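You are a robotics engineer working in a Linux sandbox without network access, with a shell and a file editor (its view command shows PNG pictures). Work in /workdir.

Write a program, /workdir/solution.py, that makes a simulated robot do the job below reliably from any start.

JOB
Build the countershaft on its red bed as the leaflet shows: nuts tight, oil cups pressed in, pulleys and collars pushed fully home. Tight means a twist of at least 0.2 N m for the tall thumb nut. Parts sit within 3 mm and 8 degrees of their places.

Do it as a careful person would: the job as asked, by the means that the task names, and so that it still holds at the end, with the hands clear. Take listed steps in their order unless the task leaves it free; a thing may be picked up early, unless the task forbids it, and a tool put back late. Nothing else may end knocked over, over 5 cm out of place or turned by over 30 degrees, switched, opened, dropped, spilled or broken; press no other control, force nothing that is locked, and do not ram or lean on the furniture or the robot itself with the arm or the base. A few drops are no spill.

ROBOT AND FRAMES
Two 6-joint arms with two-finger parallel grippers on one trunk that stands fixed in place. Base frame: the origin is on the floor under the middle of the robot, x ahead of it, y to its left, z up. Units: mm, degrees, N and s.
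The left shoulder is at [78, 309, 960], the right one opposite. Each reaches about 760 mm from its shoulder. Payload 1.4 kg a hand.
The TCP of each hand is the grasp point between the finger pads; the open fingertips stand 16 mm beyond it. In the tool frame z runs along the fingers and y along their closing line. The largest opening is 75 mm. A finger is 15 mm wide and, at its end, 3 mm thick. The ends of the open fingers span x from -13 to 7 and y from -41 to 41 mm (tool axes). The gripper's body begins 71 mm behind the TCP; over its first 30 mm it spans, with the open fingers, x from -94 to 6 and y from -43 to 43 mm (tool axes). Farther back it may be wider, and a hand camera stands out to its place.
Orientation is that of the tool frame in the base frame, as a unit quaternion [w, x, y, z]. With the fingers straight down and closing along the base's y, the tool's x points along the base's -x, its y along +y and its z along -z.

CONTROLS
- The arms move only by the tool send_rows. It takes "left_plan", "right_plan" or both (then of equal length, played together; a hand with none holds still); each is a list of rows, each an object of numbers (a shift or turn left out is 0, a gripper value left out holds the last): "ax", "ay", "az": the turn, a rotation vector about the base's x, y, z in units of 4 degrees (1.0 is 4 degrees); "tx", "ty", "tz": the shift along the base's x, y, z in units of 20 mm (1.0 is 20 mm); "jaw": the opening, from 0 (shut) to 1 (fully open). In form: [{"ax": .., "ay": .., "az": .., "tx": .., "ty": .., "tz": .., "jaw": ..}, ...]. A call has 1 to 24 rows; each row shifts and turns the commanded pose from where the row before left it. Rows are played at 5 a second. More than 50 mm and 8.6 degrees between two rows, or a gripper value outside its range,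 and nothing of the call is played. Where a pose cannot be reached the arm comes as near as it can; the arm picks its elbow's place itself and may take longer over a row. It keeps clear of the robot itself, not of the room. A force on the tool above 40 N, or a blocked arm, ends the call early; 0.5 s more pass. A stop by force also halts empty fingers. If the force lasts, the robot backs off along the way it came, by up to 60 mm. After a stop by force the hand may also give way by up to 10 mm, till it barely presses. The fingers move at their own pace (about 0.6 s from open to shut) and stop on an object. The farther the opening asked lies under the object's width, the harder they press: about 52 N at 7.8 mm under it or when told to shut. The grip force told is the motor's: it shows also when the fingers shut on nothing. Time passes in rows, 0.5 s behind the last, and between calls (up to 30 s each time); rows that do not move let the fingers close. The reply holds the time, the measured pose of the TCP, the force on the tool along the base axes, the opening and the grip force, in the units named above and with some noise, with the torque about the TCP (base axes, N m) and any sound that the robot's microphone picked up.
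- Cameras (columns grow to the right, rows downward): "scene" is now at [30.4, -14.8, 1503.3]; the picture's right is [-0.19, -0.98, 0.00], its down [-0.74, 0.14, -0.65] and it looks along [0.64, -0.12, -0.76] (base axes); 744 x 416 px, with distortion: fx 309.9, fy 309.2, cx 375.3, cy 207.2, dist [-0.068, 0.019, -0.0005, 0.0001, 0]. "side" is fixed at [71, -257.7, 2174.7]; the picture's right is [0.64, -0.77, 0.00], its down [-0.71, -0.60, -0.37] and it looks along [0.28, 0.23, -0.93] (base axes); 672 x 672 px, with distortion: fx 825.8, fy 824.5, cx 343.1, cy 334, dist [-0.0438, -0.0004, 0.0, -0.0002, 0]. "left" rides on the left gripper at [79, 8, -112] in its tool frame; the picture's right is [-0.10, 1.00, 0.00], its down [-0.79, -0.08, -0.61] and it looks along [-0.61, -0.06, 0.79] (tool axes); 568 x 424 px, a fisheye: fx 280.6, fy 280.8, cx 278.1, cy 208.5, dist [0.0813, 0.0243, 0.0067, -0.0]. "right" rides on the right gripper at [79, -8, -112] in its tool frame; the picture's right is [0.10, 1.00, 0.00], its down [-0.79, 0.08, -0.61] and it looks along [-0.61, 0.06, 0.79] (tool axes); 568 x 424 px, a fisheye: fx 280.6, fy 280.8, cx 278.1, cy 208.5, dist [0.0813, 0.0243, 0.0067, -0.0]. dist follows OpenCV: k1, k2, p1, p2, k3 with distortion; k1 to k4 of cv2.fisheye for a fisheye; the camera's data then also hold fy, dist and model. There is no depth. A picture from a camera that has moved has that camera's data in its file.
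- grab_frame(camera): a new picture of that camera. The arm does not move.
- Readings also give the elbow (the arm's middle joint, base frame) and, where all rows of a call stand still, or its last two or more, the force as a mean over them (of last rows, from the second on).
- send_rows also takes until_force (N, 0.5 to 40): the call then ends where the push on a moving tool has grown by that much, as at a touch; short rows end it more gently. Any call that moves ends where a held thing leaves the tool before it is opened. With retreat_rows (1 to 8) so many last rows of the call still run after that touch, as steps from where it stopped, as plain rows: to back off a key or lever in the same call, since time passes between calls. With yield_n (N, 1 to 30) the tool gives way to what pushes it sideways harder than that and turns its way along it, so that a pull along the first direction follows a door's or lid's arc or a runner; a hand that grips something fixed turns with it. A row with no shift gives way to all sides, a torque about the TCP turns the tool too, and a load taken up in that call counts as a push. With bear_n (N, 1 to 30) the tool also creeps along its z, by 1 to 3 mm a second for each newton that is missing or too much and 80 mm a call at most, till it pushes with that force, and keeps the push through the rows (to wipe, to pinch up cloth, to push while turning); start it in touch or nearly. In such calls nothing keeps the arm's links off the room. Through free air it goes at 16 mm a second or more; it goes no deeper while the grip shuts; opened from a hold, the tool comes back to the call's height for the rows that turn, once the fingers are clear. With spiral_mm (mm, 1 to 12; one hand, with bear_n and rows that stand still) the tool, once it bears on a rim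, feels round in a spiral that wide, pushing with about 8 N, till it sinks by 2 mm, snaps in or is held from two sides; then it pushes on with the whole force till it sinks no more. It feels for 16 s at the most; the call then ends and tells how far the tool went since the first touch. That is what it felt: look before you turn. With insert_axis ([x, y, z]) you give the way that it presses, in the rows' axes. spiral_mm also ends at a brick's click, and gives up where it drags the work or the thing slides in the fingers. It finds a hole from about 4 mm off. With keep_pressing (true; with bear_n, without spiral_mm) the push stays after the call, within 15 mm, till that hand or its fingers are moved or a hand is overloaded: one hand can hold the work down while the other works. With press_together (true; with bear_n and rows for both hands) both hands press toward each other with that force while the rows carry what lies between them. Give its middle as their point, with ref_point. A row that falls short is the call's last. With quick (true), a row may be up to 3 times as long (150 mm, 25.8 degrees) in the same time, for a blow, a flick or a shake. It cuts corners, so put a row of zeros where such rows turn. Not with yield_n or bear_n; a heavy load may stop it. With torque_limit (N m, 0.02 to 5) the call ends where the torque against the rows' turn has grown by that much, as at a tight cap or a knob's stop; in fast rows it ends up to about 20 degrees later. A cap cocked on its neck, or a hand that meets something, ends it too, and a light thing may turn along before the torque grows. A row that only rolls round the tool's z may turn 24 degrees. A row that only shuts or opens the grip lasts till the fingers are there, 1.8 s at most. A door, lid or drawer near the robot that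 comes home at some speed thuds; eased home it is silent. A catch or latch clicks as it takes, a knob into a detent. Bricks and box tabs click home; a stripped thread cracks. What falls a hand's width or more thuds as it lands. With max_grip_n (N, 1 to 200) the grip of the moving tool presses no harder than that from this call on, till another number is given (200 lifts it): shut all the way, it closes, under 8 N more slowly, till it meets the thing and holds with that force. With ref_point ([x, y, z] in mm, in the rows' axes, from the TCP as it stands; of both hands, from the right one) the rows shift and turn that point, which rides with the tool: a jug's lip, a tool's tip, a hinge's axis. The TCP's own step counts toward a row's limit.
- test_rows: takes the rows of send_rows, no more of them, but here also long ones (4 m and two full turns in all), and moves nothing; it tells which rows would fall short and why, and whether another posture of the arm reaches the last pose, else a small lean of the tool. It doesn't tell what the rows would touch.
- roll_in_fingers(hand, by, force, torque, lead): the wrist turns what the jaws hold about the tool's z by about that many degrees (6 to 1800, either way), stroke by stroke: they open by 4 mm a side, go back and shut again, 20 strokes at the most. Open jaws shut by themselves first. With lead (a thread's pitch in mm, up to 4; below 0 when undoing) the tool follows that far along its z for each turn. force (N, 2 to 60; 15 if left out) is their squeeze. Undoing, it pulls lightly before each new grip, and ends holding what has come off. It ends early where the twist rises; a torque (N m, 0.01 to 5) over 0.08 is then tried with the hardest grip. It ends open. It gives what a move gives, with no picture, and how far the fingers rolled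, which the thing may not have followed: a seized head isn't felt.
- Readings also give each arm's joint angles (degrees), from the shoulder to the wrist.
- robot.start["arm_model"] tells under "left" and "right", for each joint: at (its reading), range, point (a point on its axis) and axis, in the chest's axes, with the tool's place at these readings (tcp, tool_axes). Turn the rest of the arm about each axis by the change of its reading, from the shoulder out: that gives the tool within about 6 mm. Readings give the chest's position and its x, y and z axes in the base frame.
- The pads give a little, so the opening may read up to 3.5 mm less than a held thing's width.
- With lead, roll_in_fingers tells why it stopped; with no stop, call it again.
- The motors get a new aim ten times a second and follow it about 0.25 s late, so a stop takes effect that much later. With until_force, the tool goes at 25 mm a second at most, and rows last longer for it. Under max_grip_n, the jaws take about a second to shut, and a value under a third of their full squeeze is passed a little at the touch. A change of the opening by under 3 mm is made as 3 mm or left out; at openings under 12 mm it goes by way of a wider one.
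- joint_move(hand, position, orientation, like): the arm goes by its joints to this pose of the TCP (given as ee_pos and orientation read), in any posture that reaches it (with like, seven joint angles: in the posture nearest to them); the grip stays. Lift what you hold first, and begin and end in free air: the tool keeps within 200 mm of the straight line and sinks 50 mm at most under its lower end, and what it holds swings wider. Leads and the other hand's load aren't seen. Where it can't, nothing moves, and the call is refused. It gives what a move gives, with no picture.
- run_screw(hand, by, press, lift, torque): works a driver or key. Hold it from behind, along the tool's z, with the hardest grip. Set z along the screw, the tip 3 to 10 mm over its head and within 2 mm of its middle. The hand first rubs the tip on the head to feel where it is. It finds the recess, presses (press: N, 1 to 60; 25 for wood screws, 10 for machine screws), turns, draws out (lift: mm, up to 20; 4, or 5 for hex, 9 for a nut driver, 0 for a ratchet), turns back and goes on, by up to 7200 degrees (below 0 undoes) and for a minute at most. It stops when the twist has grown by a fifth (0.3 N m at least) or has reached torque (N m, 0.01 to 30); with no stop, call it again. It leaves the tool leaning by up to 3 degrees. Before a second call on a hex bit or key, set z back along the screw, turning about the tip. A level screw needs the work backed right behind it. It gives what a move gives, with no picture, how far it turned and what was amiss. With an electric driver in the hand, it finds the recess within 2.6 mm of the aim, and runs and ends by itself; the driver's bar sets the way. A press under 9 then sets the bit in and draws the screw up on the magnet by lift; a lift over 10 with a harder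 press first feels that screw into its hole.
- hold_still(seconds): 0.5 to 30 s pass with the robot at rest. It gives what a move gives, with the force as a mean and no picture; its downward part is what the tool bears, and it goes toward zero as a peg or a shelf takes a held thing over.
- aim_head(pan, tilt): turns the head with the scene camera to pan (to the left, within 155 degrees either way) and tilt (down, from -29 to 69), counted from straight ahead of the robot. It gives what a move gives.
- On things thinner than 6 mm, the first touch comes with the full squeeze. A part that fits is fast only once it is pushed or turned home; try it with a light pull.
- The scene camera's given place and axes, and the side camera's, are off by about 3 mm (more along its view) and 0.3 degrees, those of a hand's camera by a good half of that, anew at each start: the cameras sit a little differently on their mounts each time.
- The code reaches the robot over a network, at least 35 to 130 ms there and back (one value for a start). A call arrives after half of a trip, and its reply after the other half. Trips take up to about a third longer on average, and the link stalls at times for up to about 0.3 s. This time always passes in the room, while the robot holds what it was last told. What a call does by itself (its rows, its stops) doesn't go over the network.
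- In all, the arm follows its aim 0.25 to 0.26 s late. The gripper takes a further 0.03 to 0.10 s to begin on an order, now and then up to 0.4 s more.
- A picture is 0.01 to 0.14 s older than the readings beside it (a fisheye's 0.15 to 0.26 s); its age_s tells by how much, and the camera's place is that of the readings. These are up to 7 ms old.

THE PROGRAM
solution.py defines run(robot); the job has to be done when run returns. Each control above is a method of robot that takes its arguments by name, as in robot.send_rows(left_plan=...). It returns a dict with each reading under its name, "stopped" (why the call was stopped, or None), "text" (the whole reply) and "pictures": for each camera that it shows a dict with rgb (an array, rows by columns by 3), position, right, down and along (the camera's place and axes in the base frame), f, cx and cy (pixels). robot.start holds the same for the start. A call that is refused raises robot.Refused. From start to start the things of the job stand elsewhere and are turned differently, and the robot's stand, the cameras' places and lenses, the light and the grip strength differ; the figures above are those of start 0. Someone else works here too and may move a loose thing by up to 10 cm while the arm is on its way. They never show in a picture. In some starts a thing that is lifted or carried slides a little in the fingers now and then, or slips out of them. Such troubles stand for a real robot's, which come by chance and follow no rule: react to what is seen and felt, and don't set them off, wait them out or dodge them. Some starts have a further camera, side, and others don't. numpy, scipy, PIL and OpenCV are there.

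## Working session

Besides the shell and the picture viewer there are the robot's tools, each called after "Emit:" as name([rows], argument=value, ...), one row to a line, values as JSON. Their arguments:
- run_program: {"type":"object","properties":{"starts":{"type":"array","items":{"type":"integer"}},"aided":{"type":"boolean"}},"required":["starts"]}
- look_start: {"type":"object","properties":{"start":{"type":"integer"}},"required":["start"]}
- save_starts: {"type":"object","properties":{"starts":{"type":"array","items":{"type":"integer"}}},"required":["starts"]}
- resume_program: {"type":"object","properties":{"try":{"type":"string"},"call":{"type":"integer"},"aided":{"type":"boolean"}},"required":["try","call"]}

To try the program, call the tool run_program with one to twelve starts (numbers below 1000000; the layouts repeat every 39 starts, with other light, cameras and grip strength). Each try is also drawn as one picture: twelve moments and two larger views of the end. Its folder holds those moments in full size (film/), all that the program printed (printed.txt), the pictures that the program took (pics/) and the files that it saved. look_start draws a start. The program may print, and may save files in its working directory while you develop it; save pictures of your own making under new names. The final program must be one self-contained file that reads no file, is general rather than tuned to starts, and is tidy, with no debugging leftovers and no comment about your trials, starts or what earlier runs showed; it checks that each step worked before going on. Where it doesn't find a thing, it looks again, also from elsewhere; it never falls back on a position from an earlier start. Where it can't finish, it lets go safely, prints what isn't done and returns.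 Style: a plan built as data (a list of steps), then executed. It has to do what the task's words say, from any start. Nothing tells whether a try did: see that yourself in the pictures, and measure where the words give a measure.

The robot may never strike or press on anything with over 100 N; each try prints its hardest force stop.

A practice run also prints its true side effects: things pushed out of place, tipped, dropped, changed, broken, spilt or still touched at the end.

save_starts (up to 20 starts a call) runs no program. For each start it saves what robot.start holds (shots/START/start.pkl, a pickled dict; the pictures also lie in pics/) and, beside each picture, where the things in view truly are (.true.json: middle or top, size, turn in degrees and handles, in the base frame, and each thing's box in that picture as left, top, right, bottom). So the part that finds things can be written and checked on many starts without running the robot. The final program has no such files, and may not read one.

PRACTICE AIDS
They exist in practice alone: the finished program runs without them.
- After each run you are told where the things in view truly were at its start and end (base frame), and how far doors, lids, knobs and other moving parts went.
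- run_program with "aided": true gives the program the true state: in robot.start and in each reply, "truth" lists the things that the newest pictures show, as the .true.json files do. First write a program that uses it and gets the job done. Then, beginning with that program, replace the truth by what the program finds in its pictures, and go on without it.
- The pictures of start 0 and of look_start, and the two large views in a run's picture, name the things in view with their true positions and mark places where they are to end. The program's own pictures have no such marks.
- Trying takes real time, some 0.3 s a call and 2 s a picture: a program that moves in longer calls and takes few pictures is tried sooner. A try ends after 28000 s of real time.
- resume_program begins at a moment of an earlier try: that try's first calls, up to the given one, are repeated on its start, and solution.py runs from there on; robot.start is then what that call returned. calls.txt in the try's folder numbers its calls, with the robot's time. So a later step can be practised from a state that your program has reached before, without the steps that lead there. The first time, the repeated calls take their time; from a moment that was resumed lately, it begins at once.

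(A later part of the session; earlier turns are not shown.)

```bash
cd /workdir; cat src/f_world.py src/g_routes.py
```

```text
# ---------------------------------------------------------------- the bench as it is known

NEW, STILL = (1.5, 1.5, 0, 0, 0, .7), (.15, .15, 0, 0, 0, .1)
SURE = 1.08
FURNITURE = {'bed': 1, 'tray': 2, 'rest': 1}
WORK_AREA = (395, 770), (-420, 500)


class Relief:
    """How high things stand over the bench, with a margin round them."""
    CORNER, SIZE = np.array([300, -620]), (1300, 600)

    def __init__(self, things, margin=0):
        heights = np.full(self.SIZE, BENCH, np.float32)
        faces = [face for t in things for slab in t.shape.slabs for face in slab.faces(t.T)]
        for corners in sorted(faces, key=lambda c: c[:, 2].max()):
            cv2.fillConvexPoly(heights, np.round(corners[:, :2] - self.CORNER).astype(np.int32), corners[:, 2].max())
        self.heights = cv2.dilate(heights, cv2.getStructuringElement(cv2.MORPH_ELLIPSE, (2 * margin + 1,) * 2))

    def under(self, points):
        u, v = np.clip(np.round(points[..., :2] - self.CORNER), 0, np.array(self.SIZE[::-1]) - 1).astype(int).T
        return self.heights[v, u].T

    def chart(self, step):
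        """The points of the work area, by x and y."""
        x, y = (np.arange(*limits, step) for limits in WORK_AREA)
        flat = grid(x, y)
        return np.c_[flat, self.under(flat)].reshape(len(x), len(y), 3)


class Scene:
    """The things on the bench, and how to find them in pictures."""

    def __init__(self):
        self.things, self.holders = [], []

    def all(self, *kinds):
        return [t for t in self.things if t.kind in kinds]

    def near(self, point, reach, without=None):
        return [t for t in self.things if t is not without and norm(t.middle - point) < t.shape.radius + reach]

    def blockers(self, picture, thing):
        return [picture.solid(t) for t in self.near(thing.middle, thing.shape.radius + 70, thing)]

    def distance(self, points, without=None):
        """How far points are from the bench's top and the things on it, up to 15."""
        near = np.minimum(points[..., 2] - BENCH, 15)
        for thing in self.things + self.holders:
            if thing is not without:
                corners = apply(thing.T, thing.shape.corners)
                close = ((points > corners.min(0) - 15) & (points < corners.max(0) + 15)).all(-1)
                near[close] = np.minimum(near[close], thing.shape.distance(apply(inv(thing.T), points[close])))
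        return near

    def colour(self, picture, kind, without=None):
        """How likely each pixel shows a kind's material, and where none of the other things is in the way."""
        material = KINDS[kind].material
        others = [t for t in self.things if t is not without and (t.kind not in FURNITURE or KINDS[t.kind].material == material)]
        clear = picture.free & picture.bench & ~picture.silhouette(others)
        return picture.stuff(material) * clear, clear

    def evidence(self, pictures, thing):
        """How well a thing's edges and colour agree with the pictures, up to 2. NaN if none shows enough of it."""
        scores = []
        for picture in pictures:
            if picture.free[picture.spots(apply(thing.T, thing.shape.corners))].mean() > .7:
                trial = refine(Thing(thing.kind, thing.T, (1, 1, 0, 0, 0, 1)), [(picture, self.blockers(picture, thing))], (1.5, 1, .7))
                own, (colour, clear) = picture.silhouette([trial]), self.colour(picture, thing.kind, thing)
                if clear[own].sum() > .6 * own.sum() + 30:
                    around = ndimage.maximum_filter(own, 13)
                    scores.append(trial.match + 2 * colour[own].sum() / (clear[own].sum() + colour[around].sum()))
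        return sum(scores) / (len(scores) + .03) if scores else np.nan

    def detect(self, picture, kind, ways):
        """Things of a kind that a picture may show besides the known ones, lying in one of the ways given."""
        radius, size = SHAPES[kind].radius, np.ptp(SHAPES[kind].corners, axis=0).min()
        ground = Relief([] if kind in FURNITURE else self.all(*FURNITURE)).chart(3)
        far = norm(ground - picture.T[:3, 3])
        shown = self.colour(picture, kind)[0][picture.spots(ground.reshape(-1, 3) + min(.7 * size, 25) * UP)]
        density = ndimage.gaussian_filter(shown.reshape(far.shape), radius / 8)
        peaks = (density == ndimage.maximum_filter(density, int(radius / 2))) & (density > .06) & (far < 300 + 12 * radius * (radius > 50))
        span = np.linspace(-1, 1, 21) * (6 + radius / 2.4)
        changes = grid(span, span, [0], [0], [0], np.linspace(-6, 6, 3 if radius < 50 else 5))
        for k in np.argsort(-density[peaks])[:5]:
            for axes, lift, holder in ways:
                things = [Thing(kind, shift(*ground[peaks][k]) @ yaw @ standing(kind, axes, lift), (2, 2, 0, 0, 0, 4), holder)
                          for yaw in headings(kind, axes, 15)]
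                blockers = self.blockers(picture, things[0])
                if radius > 50:
                    blur = max(1.3, round(.06 * span[-1] * picture.focal[0] / far[peaks][k]))
                    things = seek(picture, things, changes, blockers, 3, blur)
                yield from seek(picture, things, changes / (4 if radius > 50 else 1), blockers, 2)

    def candidates(self, picture, kinds, fallen):
        """What a picture may show of some kinds, laid out or else fallen in any way; the likeliest first."""
        found = [(self.evidence([picture], thing), thing) for kind in kinds for thing in
                 self.detect(picture, kind, KINDS[kind].kit + [(axes, 0, None) for axes, _ in KINDS[kind].rests if fallen])]
        return [thing for _, thing in sorted((f for f in found if f[0] > SURE - .2 * fallen), key=lambda f: -f[0])]

    def identify(self, pictures, wanted, fallen=False):
        """Adds as many things of each kind as are wanted, if the pictures show them; gives them."""
        found = [(0, thing) for picture in pictures for thing in self.candidates(picture, wanted, fallen)[:12 if fallen else None]]
        for _, thing in found * fallen:
            leaning = Thing(thing.kind, thing.T, (2, 2, 2, 8, 8, 8))
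            found.append((.07, refine(leaning, [(p, self.blockers(p, thing)) for p in pictures], (4, 3, 2, 1.3, .9, .7))))
        scores = np.nan_to_num([self.evidence(pictures, thing) - doubt for doubt, thing in found])
        added, wanted = [], collections.Counter(wanted)
        for k in np.argsort(-scores):
            thing = found[k][1]
            apart = all(t.shape.distance(apply(inv(t.T), thing.middle)) > 5 and norm(t.middle - thing.middle) > 18 for t in added)
            if apart or fallen and (scores > scores[k]).sum() < 5: print('    cand', thing.kind, round(scores[k], 2), thing.middle.round(1), thing.T[2, :3], found[k][0], 'taken' * bool(apart and scores[k] > SURE and wanted[thing.kind]))  #D
            if scores[k] > SURE and wanted[thing.kind] and apart:
                wanted[thing.kind] -= 1
                thing.loosen(NEW)
                added.append(thing)
        self.things += added
        return added


class Bench(Scene):
    """The scene with the robot at work in it."""

    def __init__(self, robot):
        super().__init__()
        self.robot = robot
        self.arms = {hand: Arm(robot, hand) for hand in SIDES}
        self.placed, self.busy, self.doubtful = {}, None, None

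    @property
    def snaps(self):
        return sum(arm.snaps for arm in self.arms.values())

    def loose(self):
        return [t for t in self.things if t.kind not in FURNITURE and t not in self.placed.values()]

    def unseat(self, thing):
        self.placed = {name: t for name, t in self.placed.items() if t is not thing}

    def lose(self, thing):
        """Strikes out a thing that is not where it was thought to be."""
        self.unseat(thing)
        self.things, self.doubtful = [t for t in self.things if t is not thing], thing.middle

    def glance(self, arm):
        """Takes a picture with the hand's camera, and corrects the arm's body and the things by it. Gives it with
        the fingers ruled out and as it is. Its `match` is 0 if it does not show what is known."""
        picture, bare = arm.view()
        things = self.near(picture.T[:3, 3], 330 if arm.trained else 600)
        held = [(arm.held.shape, inv(arm.mount) @ arm.grip)] if arm.held else []
        for wide in (False, True)[not arm.trained:]:
            if things and picture.match < .62:
                trial, copies = copy.copy(picture), [copy.copy(t) for t in things]
                if wide:
                    register(trial, copies)
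                match = fit(trial, copies, held, (2, 2, 2, .6, .6, .6))
                jump = gap(arm.tool, trial.T @ inv(arm.mount))
                if match < .62: print('    fit', wide, round(match, 2), jump.round(1))  #D
                if match > max(picture.match, .5) and (not arm.trained or norm(jump * np.repeat([1, 5], 3)) < 120 * (match - .4)):
                    picture.match, bare.T, fitted = match, trial.T, copies
        if picture.match:
            picture.T = bare.T
            arm.learn(picture.T @ inv(arm.mount))
            for thing, other in zip(things, fitted):
                thing.T = other.T
        return picture, bare

    def look(self, arm, slid=(.1, .1, .3, .1, .3, .1)):
        """A glance that has to show what is known, and that also corrects the grip on a held thing."""
        picture, bare = self.glance(arm)
        if not picture.match:
            raise Trouble('the bench does not look as it did')
        if arm.held:
            self.check_grip(arm, bare, slid)
        return picture

    def check_grip(self, arm, picture, slack):
        """Fits the held thing, which can only slide and turn between the pads."""
        thing = arm.held
        thing.T = arm.carried
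        thing.loosen(slack, arm.pads)
        blockers = self.blockers(picture, thing)
        best = refine(thing, [(picture, blockers)], (1.3, .9, .7))
        if self.distance(apply(thing.T, thing.shape.corners)).min() > 2:
            thing.loosen((.3, .1, 1, .1, 1.5, .1), arm.pads)
            guesses = [thing.after([0, 0, 0, 0, angle, 0]) for angle in range(-18, 19, 6)]
            slid = seek(picture, guesses, grid(range(-4, 5), [0], range(-12, 3), [0], (-2, 0, 2), [0]), blockers)[0]
            print('    grip', round(best.match, 2), round(slid.match, 2), untwist(inv(arm.pads) @ slid.T @ thing.pivot).round(1))  #D
            best = slid if slid.match > best.match + .1 else best
        thing.T, thing.match, arm.grip = best.T, best.match, inv(arm.tool) @ best.T


# ---------------------------------------------------------------- choosing a hand, a hold and a route

SPARE = 14.
# The part is taken at the pose `start` in the hold given. If it cannot go to its seat so, it is set down at `stop`.
Route = collections.namedtuple('Route', 'score arm thing start hold stop')


def hand_points(opening):
    """Points on the fingers, the gripper's body, the camera and the wrist, and the berth that each needs."""
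    at = np.r_[np.linspace(0, 2, 7), np.linspace(2.3, 7, 10)]
    z, front, thickness, back = (np.interp(at, range(len(FINGER)), column) for column in FINGER.T)
    fingers = [np.c_[front + share * (back - front), side * (opening / 2 + t * thickness), z]
               for side in (-1, 1) for share, t in ((0, 0), (0, 1), (.5, 0), (.5, .7), (1, 0), (1, .4))]
    body = grid(np.linspace(-94, 6, 7), np.linspace(-43, 43, 7), (-71, -100))
    camera = [(x, y, z) for x, z in ((62, -112), (79, -95), (96, -112), (79, -135)) for y in (-21, 0, 21)]
    wrist = [np.c_[arc(45, 0, 330, 12, (-44, 0)), np.full(12, z)] for z in (-135, -170, -205)]
    points = np.vstack([*fingers, body, camera, *wrist])
    return points, np.interp(points[:, 2], (-71, -20), (5, 0))


def rate(bench, arm, poses, openings, wanted, moves=(), without=None):
    """Scores tool poses by the arm's ease there and after each of the moves, and by the hand's berth."""
    scores = np.min([arm.body.ease(move @ poses) for move in (LEVEL, *moves)], 0)
    openings = np.broadcast_to(openings, len(poses))
    for opening in np.unique(openings):
        rows = (scores > NEVER) & (openings == opening)
        points, berth = hand_points(opening)
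        clear = (bench.distance(apply(poses[rows], points), without) - berth).min(1)
        scores[rows] += np.where(clear > 0, 2 * np.minimum(clear - wanted, 0), NEVER)
    return scores


def suit(bench, arm, thing, T, spare, wanted, moves=(shift(z=70),), among=True):
    """The tool's poses, by twin and hold, on a part at the pose T, and their scores. Steep fingers are best."""
    _, widths, holds = map(np.array, zip(*KINDS[thing.kind].holds))
    poses = (T @ KINDS[thing.kind].twins)[:, None] @ holds
    tilts = np.degrees(np.arccos(-poses[..., 2, 2].clip(-1, 1)))
    scores, steep = np.full(tilts.shape, NEVER), (tilts < 68) & among
    if steep.any():
        scores[steep] = rate(bench, arm, poses[steep], (widths + 0 * tilts)[steep] + spare, wanted, moves, thing)
    return poses, scores - tilts / 15 - 3 * poses[..., 2, 0].clip(0)


def free_spots(bench, thing):
    """Flat and free places before each arm and between them, and which arms they serve."""
    ground = Relief([t for t in bench.things + bench.holders if t is not thing]).chart(2)
    heights = ground[..., 2]
    flat = (ndimage.morphological_gradient(heights, 3) < 1) & (heights < BENCH + 13)
    room = 2 * ndimage.distance_transform_edt(np.pad(flat, 1))[1:-1, 1:-1]
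    middle = bench.placed['bed'].middle[1]
    for side in (1, 0, -1):
        scores = np.where(room > 22, room.clip(0, 40) - norm(ground[..., :2] - (450, middle + 230 * side)) / 10, NEVER)
        yield ground.reshape(-1, 3)[scores.argmax()], [arm for arm in bench.arms.values() if arm.side * side >= 0]


def stops(bench, thing, ends):
    """For each arm and hold, the best way to go on by setting the part down and taking it anew: its score, and the
    part's pose as it is let go. `ends` are each arm's scores for the holds at the seat."""
    kind, picks, drops = KINDS[thing.kind], [], {arm: [] for arm in ends}
    costs = np.array([hold.cost for hold in kind.holds])
    for (point, arms), (axes, tips) in itertools.product(free_spots(bench, thing), kind.rests):
        for yaw in headings(thing.kind, axes, 45) if len(tips) else ():
            lying = shift(*point) @ yaw @ standing(thing.kind, axes)
            if bench.distance(apply(shift(z=4) @ lying, thing.shape.corners), thing).min() > 2:
                for arm, tip in itertools.product(arms, tips):
                    T = shift(*point) @ yaw @ standing(thing.kind, tip @ axes)
                    scores = suit(bench, arm, thing, T, 10, 2)[1] - angle_between(tip, LEVEL) / 20
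                    drops[arm].append((len(picks), scores.max(0), T @ kind.twins[scores.argmax(0)]))
                picks.append({arm: suit(bench, arm, thing, lying, SPARE, 4)[1].max(0) - costs for arm in arms})
    values, onward = dict(ends), {}
    for _ in range(3 * bool(picks)):
        worth = [max((scores + values[arm]).max() for arm, scores in pick.items()) - 10 for pick in picks]
        for arm in filter(drops.get, ends):
            scores = np.array([worth[k] + there for k, there, _ in drops[arm]])
            onward[arm] = scores.max(0), [drops[arm][k][2][h] for h, k in enumerate(scores.argmax(0))]
            values[arm] = np.maximum(ends[arm], onward[arm][0])
    return onward


def choose_route(bench, seat, whim):
    """The best route for one of the loose parts that fit a seat. With some whim, one of the better ones."""
    things = [t for t in bench.loose() if t.kind == seat.step.kind]
    if not things:
        raise Trouble(f'no {seat.step.kind} is to be found')
    kind, routes = KINDS[seat.step.kind], []
    costs = np.array([hold.cost for hold in kind.holds]) + whim * np.random.default_rng(whim).random(len(kind.holds))

    def offer(arm, thing, onward, ends, tools):
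        """Adds the best way of an arm to take a thing and bring it to the end that belongs to the hold."""
        poses, scores = suit(bench, arm, thing, thing.T, SPARE, 4, among=onward > NEVER)
        scores = scores + onward - costs - angle_between(poses, tools) / 40
        twin, h = np.unravel_index(scores.argmax(), scores.shape)
        across = max(0, -arm.side * (thing.middle - seat.at()[:3, 3])[1]) + max(0, -arm.side * seat.step.at[1, 3])
        hold = kind.holds[h]._replace(T=inv(ends[h]) @ tools[h])
        if scores[twin, h] > NEVER:
            routes.append(Route(scores[twin, h] - across / 50, arm, thing, poses[twin, h] @ inv(hold.T), hold, ends[h]))

    ends, holds = {}, np.array([hold.T for hold in kind.holds])
    for arm in bench.arms.values():
        seated = min(things, key=lambda t: norm(t.middle - seat.at()[:3, 3]))
        poses, scores = suit(bench, arm, seated, seat.at(seat.step.rest), 4, 2, seat.moves())
        ends[arm] = scores.max(0)
        for thing in things:
            offer(arm, thing, ends[arm], [seat.at(seat.step.rest)] * len(holds), poses[scores.argmax(0), range(len(holds))])
    routes = [route._replace(stop=None) for route in routes]
    for thing in () if routes else things:
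        for arm, (onward, places) in stops(bench, thing, ends).items():
            offer(arm, thing, onward, places, np.array(places) @ holds)
    if not routes:
        raise Trouble(f'no hand can take the {seat.step.kind} to its place')
    return max(routes, key=lambda route: route.score)
```

```bash
cd /workdir; cat src/h_moves.py
```

```text
# ---------------------------------------------------------------- moving about and looking round

def travel(bench, arm, goal, opening=None):
    """Goes up, across over everything, and down to a pose. The other arm makes way first."""
    if bench.busy not in (None, arm):
        park(bench)
    bench.busy = arm
    relief, end = Relief(bench.things + bench.holders, 6), arm.posture(goal)
    points = hand_points(max(arm.opening, opening or 0))[0]
    if arm.held:
        points = np.vstack([points, apply(arm.grip, arm.held.shape.corners)])
    floor = BENCH + 70 * bool(missing(bench))
    count = 3 + int(norm(gap(arm.tool, goal) * np.repeat([1, 3], 3)) / 8)
    poses = np.array([arm.body.at(q) for q in np.linspace(arm.joints, end, count)])
    swept = apply(poses, points)
    clear = (poses[:, 2, 3] + (relief.under(swept).clip(floor) - swept[..., 2]).max(1)).max() + 14
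    poses[:, 2, 3] = np.maximum(clear, np.linspace(poses[0, 2, 3], goal[2, 3], count))
    if clear > arm.tool[2, 3] + 5:
        arm.move(poses[0], pace=25)
    if clear > goal[2, 3] + 5:
        arm.move(*poses[1:], opening=opening)
        arm.move(goal, pace=25)
    else:
        arm.move(*poses[1:-1], goal, opening=opening)


def parking(arm):
    return shift(390, 420 * arm.side, 930) @ aim(15)


def park(bench):
    if bench.busy:
        travel(bench, bench.busy, parking(bench.busy))
        bench.busy = None


def survey(bench, point, distance=210, tilt=0, aside=0, arm=None):
    """Looks at a point past the open fingers, as nearly from the distance and the direction given as will do."""
    arm = arm or bench.arms['left' if point[1] > bench.placed['bed'].middle[1] else 'right']
    yaw = np.degrees(np.arctan2(*(point - arm.chain.points[0])[1::-1])) / 2
    options = grid(range(0, 61, 5), range(-60, 61, 10), range(0, 81, 20))
    poses = np.array([shift(*point) @ aim(t, yaw + a) @ shift(.3 * (distance + d) - 79, 0, 112 - .95 * (distance + d))
                      for t, a, d in options])
    scores = rate(bench, arm, poses, OPEN, 12) - np.abs(options - (tilt, aside * arm.side, 0)) @ (.1, .05, .05)
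    scores[poses[:, 2, 3] < BENCH + 100 * bool(missing(bench))] = NEVER
    travel(bench, arm, poses[scores.argmax()], OPEN)
    return bench.glance(arm)[0]


def missing(bench):
    """How many parts of each kind are not accounted for."""
    known = bench.things + [arm.held for arm in bench.arms.values() if arm.held]
    return collections.Counter(step.kind for step in PLAN) - collections.Counter(t.kind for t in known)


def furniture(bench):
    """The bed, the trays and the shaft's rest as the head's camera shows them, and its picture."""
    park(bench)
    for pan, tilt in ((0, 54), (12, 48), (-12, 60)):
        bench.robot.aim_head(pan=pan, tilt=tilt)
        scene, picture = Scene(), Picture(bench.robot.grab_frame(camera='scene')['pictures']['scene'])
        for kind, count in FURNITURE.items():
            scene.identify([picture], {kind: count})
        if len(scene.things) == sum(FURNITURE.values()):
            break
    return scene, picture


def take_stock(bench):
    """Finds the furniture from the head, and then, from the hands, the parts as they are laid out on it."""
    for arm in bench.arms.values():
        arm.jump(parking(arm))
    bench.things, bench.holders, pictures = furniture(bench)[0].things, [], []
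    if not bench.all('bed'):
        raise Trouble('the bed is not in sight')
    bed = bench.placed['bed'] = bench.all('bed')[0]
    bed.T = max(bed.T @ HALF_TURN, key=lambda T: T[0, 0])
    for arm in bench.arms.values():
        arm.trained = False
        front = np.mean([t.middle for t in bench.all('rest', 'bed') + bench.all('rest')], 0) * (1, 1, 0) + BENCH * UP
        for point, distance, tilt in ((bed.middle + (0, 90 * arm.side, -40), 300, 20), (front, 250, 10)):
            picture = survey(bench, point, distance, tilt, -10, arm)
            arm.trained |= picture.match > 0
        pictures.append(picture)
        for tray in bench.all('tray'):
            if (tray.middle - bed.middle)[1] * arm.side > 0:
                pictures += [survey(bench, tray.middle + (x, 0, 0), 240, arm=arm) for x in (-65, 55)]
    pictures = [p for p in pictures if p.match]
    for thing in bench.identify(pictures, missing(bench)):
        if thing.holder:
            below = Relief(bench.all(*FURNITURE)).under(thing.middle)
            bench.holders.append(Thing(thing.holder, shift(*thing.middle[:2], below) @ turn(z=heading(thing.T))))
    for picture in pictures:
        fit(picture, bench.near(picture.T[:3, 3], 330), [], (2, 2, 2, .6, .6, .6))
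    for thing in bench.things:
        thing.loosen(STILL)


def follow_furniture(bench):
    """Checks from the head whether a piece of furniture was moved, and takes along what is on it."""
    scene, picture = furniture(bench)
    for piece in bench.all(*FURNITURE):
        found = min(scene.all(piece.kind), key=lambda t: norm(t.middle - piece.middle), default=piece)
        T = min(found.T @ HALF_TURN, key=lambda T: angle_between(T, piece.T))
        change = gap(piece.T, T)
        print('  furniture', piece.kind, change.round(1))  #D
        if (12 < norm(change[:3]) or 6 < abs(change[5])) and norm(change[:3]) < 160:
            if not Scene().evidence([picture], piece) > Scene().evidence([picture], found) - .25:
                move, size = T @ inv(piece.T), piece.shape.corners.max(0)[:2]
                riders = [t for t in bench.things + bench.holders if (np.abs(apply(inv(piece.T), t.middle)[:2]) < size).all()]
                for thing in set(riders + list(bench.placed.values()) * (piece.kind == 'bed')):
                    thing.T = move @ thing.T


def search(bench):
    """Checks the loose parts round the place that is in doubt, and looks farther afield for any that are missing."""
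    first = bench.placed['bed'].middle if bench.doubtful is None else bench.doubtful
    spots = grid((450, 560, 670), range(-360, 481, 120), [BENCH])
    for point in [np.r_[first[:2], BENCH + 20], *spots[np.argsort(norm(spots - first))]]:
        picture = survey(bench, point, 230)
        for thing in bench.loose() * bool(picture.match):
            if norm(thing.middle - point) < 150 and bench.evidence([picture], thing) < .9:
                print('  gone', thing.kind, thing.middle, bench.evidence([picture], thing))  #D
                bench.lose(thing)
        hints = bench.candidates(picture, missing(bench), True)
        for aside in (35, -35):
            if hints and missing(bench):
                second = survey(bench, hints[0].middle, 200, 35, aside, bench.busy)
                for thing in bench.identify([picture, second], missing(bench), True):
                    thing.loosen(STILL)
                    hints = [t for t in hints if norm(t.middle - thing.middle) > 25]
        if not missing(bench):
            break
    bench.doubtful = None


# ---------------------------------------------------------------- taking and placing

def take(bench, route):
    """Grips a thing and lifts it a little."""
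    arm, thing, hold = route.arm, route.thing, route.hold
    thing.T = route.start
    thing.loosen(STILL)
    travel(bench, arm, thing.T @ hold.T @ shift(z=-35), hold.width + SPARE)
    picture = bench.look(arm)
    thing.loosen((1, 1, .1, .2, .2, 1.5))
    blockers, span = bench.blockers(picture, thing), np.arange(-7, 7.1)
    there = refine(thing, [(picture, blockers)])
    aside = seek(picture, [thing], grid(span, span, [0], [0], [0], range(-12, 13, 3)), blockers)[0]
    print('  found', round(there.match, 2), gap(thing.T, there.T).round(1), round(aside.match, 2), gap(thing.T, aside.T).round(1))  #D
    if max(there.match, aside.match) < .4:
        bench.lose(thing)
        raise Trouble(f'the {thing.kind} is no longer where it was')
    thing.T = aside.T if aside.match > there.match + .05 else there.T
    thing.loosen((.4, .4, .1, .1, .1, .5))
    arm.move(thing.T @ hold.T @ shift(z=-2.5), pace=12, free=False)
    bench.look(arm)
    ok = arm.reach(thing.T @ hold.T, across=1.5, upright=1, tries=10)
    print('  take', thing.kind, ok, gap(arm.tool, thing.T @ hold.T).round(1), 'c', bench.robot.n)  #D
    arm.jaws(0)
    thing.loosen(STILL)
    bare = bench.glance(arm)[1]
    bench.lose(thing)
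    if abs(arm.opening + 1 - hold.width) > 2.5:
        raise Trouble(f'the fingers missed the {thing.kind}')
    pads = shift(z=PAD)
    off = untwist(inv(arm.tool @ pads) @ thing.T @ hold.T @ pads)
    print('  opening', arm.opening, arm.reply[arm.hand + '_finger_force'], 'off', off.round(1))  #D
    arm.grip = pads @ twist(off * (1, 0, 1, 0, 1, 0)) @ inv(hold.T @ pads)
    arm.held, arm.width, arm.source, arm.load, bench.doubtful = thing, arm.opening, thing.T, KINDS[thing.kind].weight, None
    bench.check_grip(arm, bare, (.7, .2, .1, .2, .3, .2))
    arm.move(shift(z=30) @ arm.tool, pace=12, free=False)
    bench.look(arm, (.2, .15, .7, .3, 1.5, .3))


def let_go(bench, arm, spare=10):
    thing, arm.held, arm.load = arm.held, None, 0.
    thing.T = arm.carried
    thing.loosen(STILL)
    bench.things.append(thing)
    arm.jaws(arm.opening + spare)


def withdraw(arm):
    arm.move(arm.tool @ shift(z=-35), pace=12, free=False)


def set_down(bench, arm, T):
    """Lowers the held thing to a pose and lets go. How it then lies is in doubt."""
    travel(bench, arm, shift(z=12) @ T @ inv(arm.grip))
    bench.glance(arm)
    arm.reach(shift(z=3) @ T @ inv(arm.grip), arm.grip[:3, 3])
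    arm.move(T @ inv(arm.grip), pace=6, free=False)
    arm.press(-2 * UP, arm.carried[:3, 3], (.5, 1, 1))
    bench.doubtful = T[:3, 3]
    let_go(bench, arm)
    withdraw(arm)


def peck(bench, arm, seat, aside=0., tries=16):
    """Brings the held thing in past its rim. No joint turns back within a stroke, so strokes repeat well,
    and each is corrected by where the last one ended. After misses they spread out round the aim."""
    def joints(out, across=0.):
        return arm.posture(pose(aside + across) @ seat.at(out) @ inv(arm.grip))

    def offset():
        out, across = seat.offset(arm.carried)
        return out - rim, across - aside

    rim, way = seat.step.rim, seat.way
    sense = np.where(joints(rim - 3) < joints(rim + 3), -1, 1)
    plane = np.array([unit(np.cross(way, [1, 0, 0])), unit(np.cross(way, np.cross(way, [1, 0, 0])))])
    fix, misses = np.zeros(3), 0
    for attempt in range(tries):
        near = joints(rim + 3.5, fix)
        far = near - sense * np.maximum(sense * (near - joints(rim + 16, fix)), .8)
        if attempt:
            back = shift(*(-way * max(9 - offset()[0], 1))) @ arm.tool
            arm.move(back, arm.body.at(far), pace=12, free=False)
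        else:
            travel(bench, arm, arm.body.at(far))
        if not attempt or misses % 3 == 2:
            bench.look(arm)
            if rate(bench, arm, seat.at(seat.step.rest + 1.5)[None] @ inv(arm.grip), arm.opening, 0)[0] == NEVER:
                raise Trouble(f'the {arm.held.kind} has shifted too far in the fingers')
        target = .5 * np.sqrt(max(misses - 1, 0)) * np.array([np.cos(2.4 * misses), np.sin(2.4 * misses)]) @ plane
        near, end = joints(rim + 3.5, fix + target), joints(rim - 3, fix + target)
        lead = arm.lead([near - sense, near])[0] - near
        arm.send([far + (near - far) * share + lead for share in (.25, .5, .7, .85, .95, 1, 1)])
        out, across = offset()
        print('  air %.1f' % out, across, target)  #D
        if norm(across - target) < 1.1 + .1 * attempt:
            arm.send([q + lead for q in np.linspace(near, end, 4)[1:]])
            start, point = arm.order, arm.carried[:3, 3]
            arm.press(3 * way, point)
            if offset()[0] > -4:
                arm.press(3 * way, point, (1.3, 1.6, 2, 2, 1), start)
            bench.look(arm)
            out, across = offset()
            print('  peck', attempt, round(out, 1), across, 'part', gap(seat.at(), arm.carried))  #D
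            if out < -3.2:
                bench.placed[seat.step.name] = arm.held
                return
            misses += 1
        fix -= .8 * (across - target)
    arm.move(shift(*(-12 * way)) @ arm.tool, pace=12, free=False)
    raise Trouble(f'the {arm.held.kind} does not go in')


def nudge(arm, point, way):
    """Eases the held thing along a way, a little harder each time, till it is level with a point."""
    def out():
        return (point - arm.carried[:3, 3]) @ way

    step = .15
    for _ in range(16):
        before = out()
        if before < .4:
            return
        arm.press(step * way, arm.carried[:3, 3], (1, 1))
        step = min(1.4 * step, .4) if before - out() < .15 else .12
```

```bash
cd /workdir; cat src/i_steps.py src/j_plan.py
```

```text
# ---------------------------------------------------------------- the ways to put a part in its place

PITCH, FIRST_TURN = 1.25, 36
FIRM = .15  # N m: a twist read above this is the nut's, not the arm's friction


class Seat:
    """The place of a step's part. It follows the part that it is on."""

    def __init__(self, bench, step):
        self.base, self.step = bench.placed[step.base], step

    def at(self, out=0.):
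        return self.base.T @ pose(out * self.step.out) @ self.step.at

    @property
    def way(self):
        return -self.base.T[:3, :3] @ self.step.out

    def offset(self, T):
        """How far out of the seat a pose is, and its shift across the way in."""
        miss = T[:3, 3] - self.at()[:3, 3]
        return -miss @ self.way, miss - (miss @ self.way) * self.way

    def moves(self):
        """Where else the hand has to bring the part, from where it lets go of it."""
        end = self.at(self.step.rest)
        return [T @ inv(end) for T in (self.at(self.step.rim + 20), end @ turn(z=-FIRST_TURN * (self.step.kind == 'nut')))]


def gauge(bench, seat, expected=0.):
    """Looks at a part that was put on its seat, and tells how far out of it it stands."""
    thing, arm, point = bench.placed[seat.step.name], bench.busy, seat.at(expected)[:3, 3]
    close = arm and norm(arm.tool[:3, 3] - point) < 75 and arm.opening > 15
    picture = bench.look(arm) if close else survey(bench, point, 160, 25)
    guesses = [Thing(thing.kind, seat.at(out) @ turn(y=lean)) for out in (expected, *np.arange(0, seat.step.rim + 2))
               for lean in (0, -8, 8, -16, 16)[:5 if thing.kind == 'shell' else 1]]
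    for guess in guesses:
        guess.loosen((.4, .8, .6, 1, 2, 1), guess.T)
    blockers = bench.blockers(picture, thing)
    there, other = refine(guesses[0], [(picture, blockers)]), seek(picture, guesses, np.zeros((1, 6)), blockers)[0]
    best = other if other.match > there.match + .03 else there
    print('  gauge', thing.kind, round(there.match, 2), round(other.match, 2), untwist(inv(seat.at()) @ best.T))  #D
    if best.match < .4:
        bench.lose(thing)
        raise Trouble(f'the {thing.kind} is not in its place')
    thing.T = best.T
    thing.loosen(.1)
    return seat.offset(thing.T)[0]


def lay(bench, arm, seat):
    """Lowers a shell, the shaft or a cap into its seat. An upper shell comes down clear of the shaft's shoulder."""
    outward = np.sign(seat.step.at[1, 3]) * seat.base.T[:3, 1] * (seat.step.at[2, 2] < 0)
    peck(bench, arm, seat, 1.5 * outward)
    if outward.any():
        arm.send([arm.eased] * 3)
        nudge(arm, seat.at()[:3, 3], -outward)
    out = seat.offset(arm.carried)[0]
    if out > 2:
        arm.move(shift(z=-out) @ arm.tool, pace=6, free=False)
    arm.press(-6 * UP, arm.carried[:3, 3], start=arm.eased)
    print('  laid', untwist(inv(seat.at()) @ arm.carried))  #D
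    let_go(bench, arm)
    withdraw(arm)


def check_seated(bench, seat):
    thing = bench.placed[seat.step.name]
    gauge(bench, seat)
    miss = gap(seat.at(), thing.T)
    if norm(miss[:3]) > 2.2 or norm(miss[3:]) > 9:
        bench.unseat(thing)
        raise Trouble(f'the {thing.kind} is not seated')


def swing(arm, centre, hold, first, last, opening=None):
    """Takes the hand round the upright axis of a pose, from one angle to another."""
    angles = np.linspace(first, last, 2 + int(abs(first - last) / 7.6))
    arm.send(arm.lead(arm.trace(centre @ turn(z=a) @ hold for a in angles)), [opening])


def start_thread(bench, arm, seat):
    """Sets a nut on its stud and gives it a first turn."""
    peck(bench, arm, seat)
    arm.load, end = -4., seat.at(seat.step.rest)
    arm.move(*(end @ turn(z=-a) @ inv(arm.grip) for a in np.linspace(0, FIRST_TURN, 5)[1:]), pace=45, free=False)
    let_go(bench, arm)
    bench.placed[seat.step.name].T = seat.at(seat.step.rest - .3)
    withdraw(arm)


def widest_sweep(bench, seat):
    """The hand and the hold on a nut's head that can swing farthest round it, and the ends of that swing."""
    angles, sweeps = np.arange(-120, 121, 6), []
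    for arm, tilt in itertools.product(bench.arms.values(), range(20, 63, 3)):
        hold = pinch((3, 0, 19.5), aim(tilt))
        scores = rate(bench, arm, seat.at() @ about('z', angles) @ hold, 36, 1.5, [shift(z=30)], bench.placed[seat.step.name])
        runs, count = ndimage.label(scores > -2.5)
        for run in range(1, count + 1):
            low, high = angles[runs == run][[0, -1]]
            middle, half = (low + high) / 2, min((high - low) / 2, 60)
            if half >= 12:
                sweeps.append((2 * half - tilt + 25 * (arm is bench.busy), arm, hold, middle + half, middle - half))
    if not sweeps:
        raise Trouble('there is no room to turn the nut')
    return max(sweeps, key=lambda sweep: sweep[0])[1:]


def tighten(bench, seat):
    """Turns a nut down stroke by stroke, and on until it resists so that it slips in the hardest grip."""
    nut, rest = bench.placed[seat.step.name], seat.step.rest
    arm, hold, first, last = widest_sweep(bench, seat)
    print('  sweep', arm.hand, np.degrees(np.arccos(-hold[2, 2])).round(), first, last)  #D
    out, lead, firm = seat.offset(nut.T)[0], PITCH * (first - last) / 360, 0
    travel(bench, arm, seat.at(out) @ turn(z=first) @ hold @ shift(z=-25), 36)
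    out = gauge(bench, seat, out)
    if out > rest + 2.5:
        bench.unseat(nut)
        raise Trouble('the nut is not on its stud')
    arm.move(seat.at(out) @ turn(z=first) @ hold, pace=12, free=False)
    for _ in range(12 + int(2 / lead)):
        strokes = int(min(out - .3, 2) / lead)
        for _ in range(strokes):
            arm.load = -2. * (out > rest - 1.5)
            swing(arm, seat.at(out), hold, first, last, 0)
            out, arm.load = out - lead, 0.
            swing(arm, seat.at(out), hold, last, first, 36)
        if strokes < 1:
            for a, b in itertools.pairwise(np.linspace(first, last, 2 + int((first - last) / 25))):
                if firm < 4:
                    swing(arm, seat.at(out), hold, a, b, 0)
                    firm, end = firm + (arm.reply[arm.hand + '_torque'][2] > FIRM), b
                    print('   twist', arm.reply[arm.hand + '_torque'], arm.reply[arm.hand + '_finger_force'])  #D
            if firm == 4:
                break
            swing(arm, seat.at(out), hold, end, first, 36)
            out = max(out - lead, 0)
        nut.T = seat.at(out)
        out = gauge(bench, seat, out)
    arm.jaws(36)
    withdraw(arm)
    if gauge(bench, seat) > 1 or firm < 4:
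        raise Trouble('the nut is not tight')


def pokes(kind):
    """The opening, and poses in a part's frame with their costs, that put the fingertips on its outer face."""
    radius, face, top = SHAPES[kind].corners.max(0)
    if kind == 'oil cup':
        return 0, [(tilt / 10, shift(z=top) @ aim(tilt, yaw) @ shift(-6.5, 0, -TIP)) for tilt, yaw in grid(range(10, 61, 5), range(-60, 61, 15))]
    leans = [(lean, 180, 6.5) for lean in (10, 20, 30, 40)] + [(lean, 0, -6.5) for lean in (50, 60)]
    return min(radius + 7.5, 30), [(abs(round_) / 20 + (lean == 10), shift(y=face) @ turn(y=round_) @ aim(lean, -90, roll) @ shift(-edge, 0, -TIP))
                                   for round_ in range(-90, 91, 10) for lean, roll, edge in leans]


def push(bench, seat, out, force):
    """Pushes a part home with the fingertips."""
    thing, way, arms = bench.placed[seat.step.name], seat.way, list(bench.arms.values())
    opening, options = pokes(thing.kind)
    costs, poses = map(np.array, zip(*options))
    scores = np.array([rate(bench, arm, seat.at() @ poses, opening, 1, [pose(-(out + 10) * way)], thing) - costs for arm in arms])
    if scores.max() == NEVER:
        raise Trouble(f'no hand can push the {thing.kind}')
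    arm, poke = arms[scores.max(1).argmax()], poses[scores.max(0).argmax()]
    print('  push', arm.hand, scores.max().round(1), (seat.at() @ poke)[:3, :3].T.ravel(), out)  #D
    travel(bench, arm, seat.at(out + 10) @ poke @ shift(z=-30), opening)
    bench.look(arm)
    arm.move(seat.at(out + 10) @ poke, pace=12, free=False)
    arm.reach(seat.at(out + 4) @ poke, (0, 0, TIP), upright=1.5)
    arm.move(seat.at() @ poke, pace=8, free=False)
    arm.press(force * way, apply(arm.tool, (0, 0, TIP)))
    print('  pushed', untwist(inv(seat.at()) @ arm.tool @ inv(poke)), arm.reply[arm.hand + '_force'])  #D
    arm.send([(arm.order + arm.q) / 2, arm.q])
    thing.T, clear = seat.at(), pose(-8 * way) @ arm.tool
    arm.move(clear, clear @ shift(z=-30), pace=12, free=False)
    survey(bench, thing.middle, 160, 25, arm=arm)


def set_cup(bench, arm, seat):
    """Sets an oil cup in its hole and presses till it snaps in."""
    peck(bench, arm, seat)
    start, snaps = arm.eased, bench.snaps
    for force in (10, 15, 20, 25, 29):
        if bench.snaps == snaps:
            arm.press(-force * UP, arm.carried[:3, 3], (.85, 1, 1, 1), start)
            print('  press', force, untwist(inv(seat.at()) @ arm.carried), arm.reply[arm.hand + '_force'])  #D
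    arm.send([(arm.order + arm.q) / 2, arm.q])
    arm.held.snapped = bench.snaps > snaps
    let_go(bench, arm)
    withdraw(arm)


def check_cup(bench, seat):
    """Presses on the cup's lid unless it was heard to snap in and is seen to be down."""
    cup, out = bench.placed[seat.step.name], gauge(bench, seat)
    for force in (25, 30):
        if out > 1.5 or not cup.snapped:
            snaps = bench.snaps
            push(bench, seat, max(out, 0), force)
            cup.snapped, out = cup.snapped or bench.snaps > snaps, gauge(bench, seat)
    if out > 1.5:
        raise Trouble('the oil cup is not pressed in')


def slide_on(bench, arm, seat):
    """Threads a ring on the shaft and slides it in as far as the fingers have room."""
    peck(bench, arm, seat)
    points, berth = hand_points(arm.opening + 7)
    poses = np.array([seat.at(out) @ inv(arm.grip) for out in np.arange(seat.offset(arm.carried)[0], -1, -.5)])
    count = np.cumprod(((bench.distance(apply(poses, points)) - berth).min(1) > 1) & (arm.body.ease(poses) > NEVER)).sum()
    if count > 2:
        arm.move(poses[count - 1], pace=8, free=False)
    let_go(bench, arm, 7)
    withdraw(arm)


def push_home(bench, seat):
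    """Pushes a ring till it is seen to be home. The shaft gives way by its end play."""
    out = gauge(bench, seat, seat.offset(bench.placed[seat.step.name].T)[0])
    for force in (10, 16, 22):
        seat.base.loosen((.1, 1, .1, .05, 0, .05), seat.base.T)
        push(bench, seat, max(out, 0), force)
        out = gauge(bench, seat)
        seat.base.loosen(.1)
        if out < 1.2:
            return
    raise Trouble(f'the {seat.step.kind} is not home')


# ---------------------------------------------------------------- the plan

# A part's seat is the pose `at` in the frame of its base. It comes in from the side `out`, meets the seat's rim
# at `rim`, and the hand has to bring it as near as `rest`. `put` does that; `finish` does the rest and checks it.
Step = collections.namedtuple('Step', 'name kind base at out rim rest put finish')
STACKS = {'left': ('spacer', 'vee pulley', 'collar'), 'right': ('flanged pulley', 'collar')}
TRIES = 8


def bearing_steps(name, kind, rim, axes=LEVEL):
    return [Step(f'{side} {name}', kind, 'bed', shift(0, s * PEDESTAL, AXIS) @ axes, UP, rim, 0, lay, check_seated)
            for side, s in SIDES.items()]


def nut_step(side, row, x):
    at = shift(x, SIDES[side] * PEDESTAL, AXIS + EAR)
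    return Step(f'{side} {row} nut', 'nut', 'bed', at, UP, STUD_TOP - AXIS - EAR, 7.4, start_thread, tighten)


def cup_step(side):
    return Step(f'{side} oil cup', 'oil cup', f'{side} cap', shift(z=CAP_TOP - 7.5), UP, 7.5, 0, set_cup, check_cup)


def ring_step(side, kind):
    widths = [round(np.ptp(SHAPES[k].corners[:, 1]) + .3) for k in STACKS[side][:STACKS[side].index(kind) + 1]]
    at = turn(z=90 - 90 * SIDES[side]) @ shift(y=SHOULDER + sum(widths) - widths[-1] / 2)
    rim = SHAFT_END - SHOULDER - sum(widths[:-1])
    return Step(f'{side} {kind}', kind, 'shaft', at, at[:3, 1], rim, rim - 8, slide_on, push_home)


PLAN = [
    *bearing_steps('lower shell', 'shell', 10.2),
    Step('shaft', 'shaft', 'bed', shift(z=AXIS - .6), UP, 7, 0, lay, check_seated),
    *bearing_steps('upper shell', 'shell', 6.3, turn(y=180)),
    *bearing_steps('cap', 'cap', STUD_TOP - AXIS),
    *(nut_step(side, row, x) for side in SIDES for row, x in (('rear', STUD), ('front', -STUD))),
    *(cup_step(side) for side in SIDES),
    ring_step('left', 'spacer'),
    ring_step('left', 'vee pulley'),
    ring_step('right', 'flanged pulley'),
    ring_step('left', 'collar'),
    ring_step('right', 'collar'),
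]


def perform(bench, step, whim):
    seat = Seat(bench, step)
    for _ in range(4):
        if step.name not in bench.placed:
            if bench.doubtful is not None or not any(t.kind == step.kind for t in bench.loose()):
                search(bench)
            route = choose_route(bench, seat, whim)
            print('==', step.name, route.arm.hand, 'score %.1f' % route.score, route.thing.middle, 'z', (route.start @ route.hold.T)[:3, 2], (seat.at() @ route.hold.T)[:3, 2], 'stop', None if route.stop is None else route.stop[:3, 3], 'c', bench.robot.n, 't', bench.robot.clock)  #D
            take(bench, route)
            if route.stop is None:
                step.put(bench, route.arm, seat)
            else:
                set_down(bench, route.arm, route.stop)
    if step.name not in bench.placed:
        raise Trouble(f'the {step.kind} does not come to lie so that it can be fitted')
    step.finish(bench, seat)


def clear_hand(bench):
    """Gets the hand that is at work empty and clear. A part on its way goes back, or else to a free spot."""
    arm = bench.busy
    if arm.held and arm.emptied:
        arm.held.T = arm.carried
        bench.lose(arm.held)
        arm.held = None
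    if arm.held is None:
        arm.load = 0.
        arm.jaws(arm.opening + 10)
    elif arm.held in bench.placed.values():
        let_go(bench, arm)
    else:
        lying = standing(arm.held.kind, pose(axes=arm.carried[:3, :3]))
        places = np.array([arm.source] + [shift(*point) @ lying for point, _ in free_spots(bench, arm.held)])
        scores = rate(bench, arm, places @ inv(arm.grip), arm.opening + 10, 0)
        return set_down(bench, arm, places[np.argmax(scores > NEVER)])
    withdraw(arm)


def persist(bench, name, action):
    """Does an action, and after a trouble clears the hand, checks the furniture and tries anew."""
    for attempt in range(TRIES):
        try:
            if attempt and bench.busy:
                clear_hand(bench)
            if attempt:
                follow_furniture(bench)
            action(attempt)
            return True
        except (Trouble, bench.robot.Refused) as trouble:
            print(f'{name}: {trouble}')
            dev_trouble(bench, name, trouble)  #D
    return False


def leave(bench):
    if bench.busy and (bench.busy.held or bench.busy.opening < OPEN / 2):
        clear_hand(bench)
    park(bench)


def run(robot):
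    bench, todo = Bench(robot), list(PLAN)
    if persist(bench, 'taking stock', lambda attempt: take_stock(bench)):
        while todo and persist(bench, todo[0].name, lambda attempt: perform(bench, todo[0], attempt)):
            todo.pop(0)
    persist(bench, 'clearing the hands', lambda attempt: leave(bench))
    print('Not done: ' + ', '.join(step.name for step in todo) if todo else 'The countershaft is built.')
```

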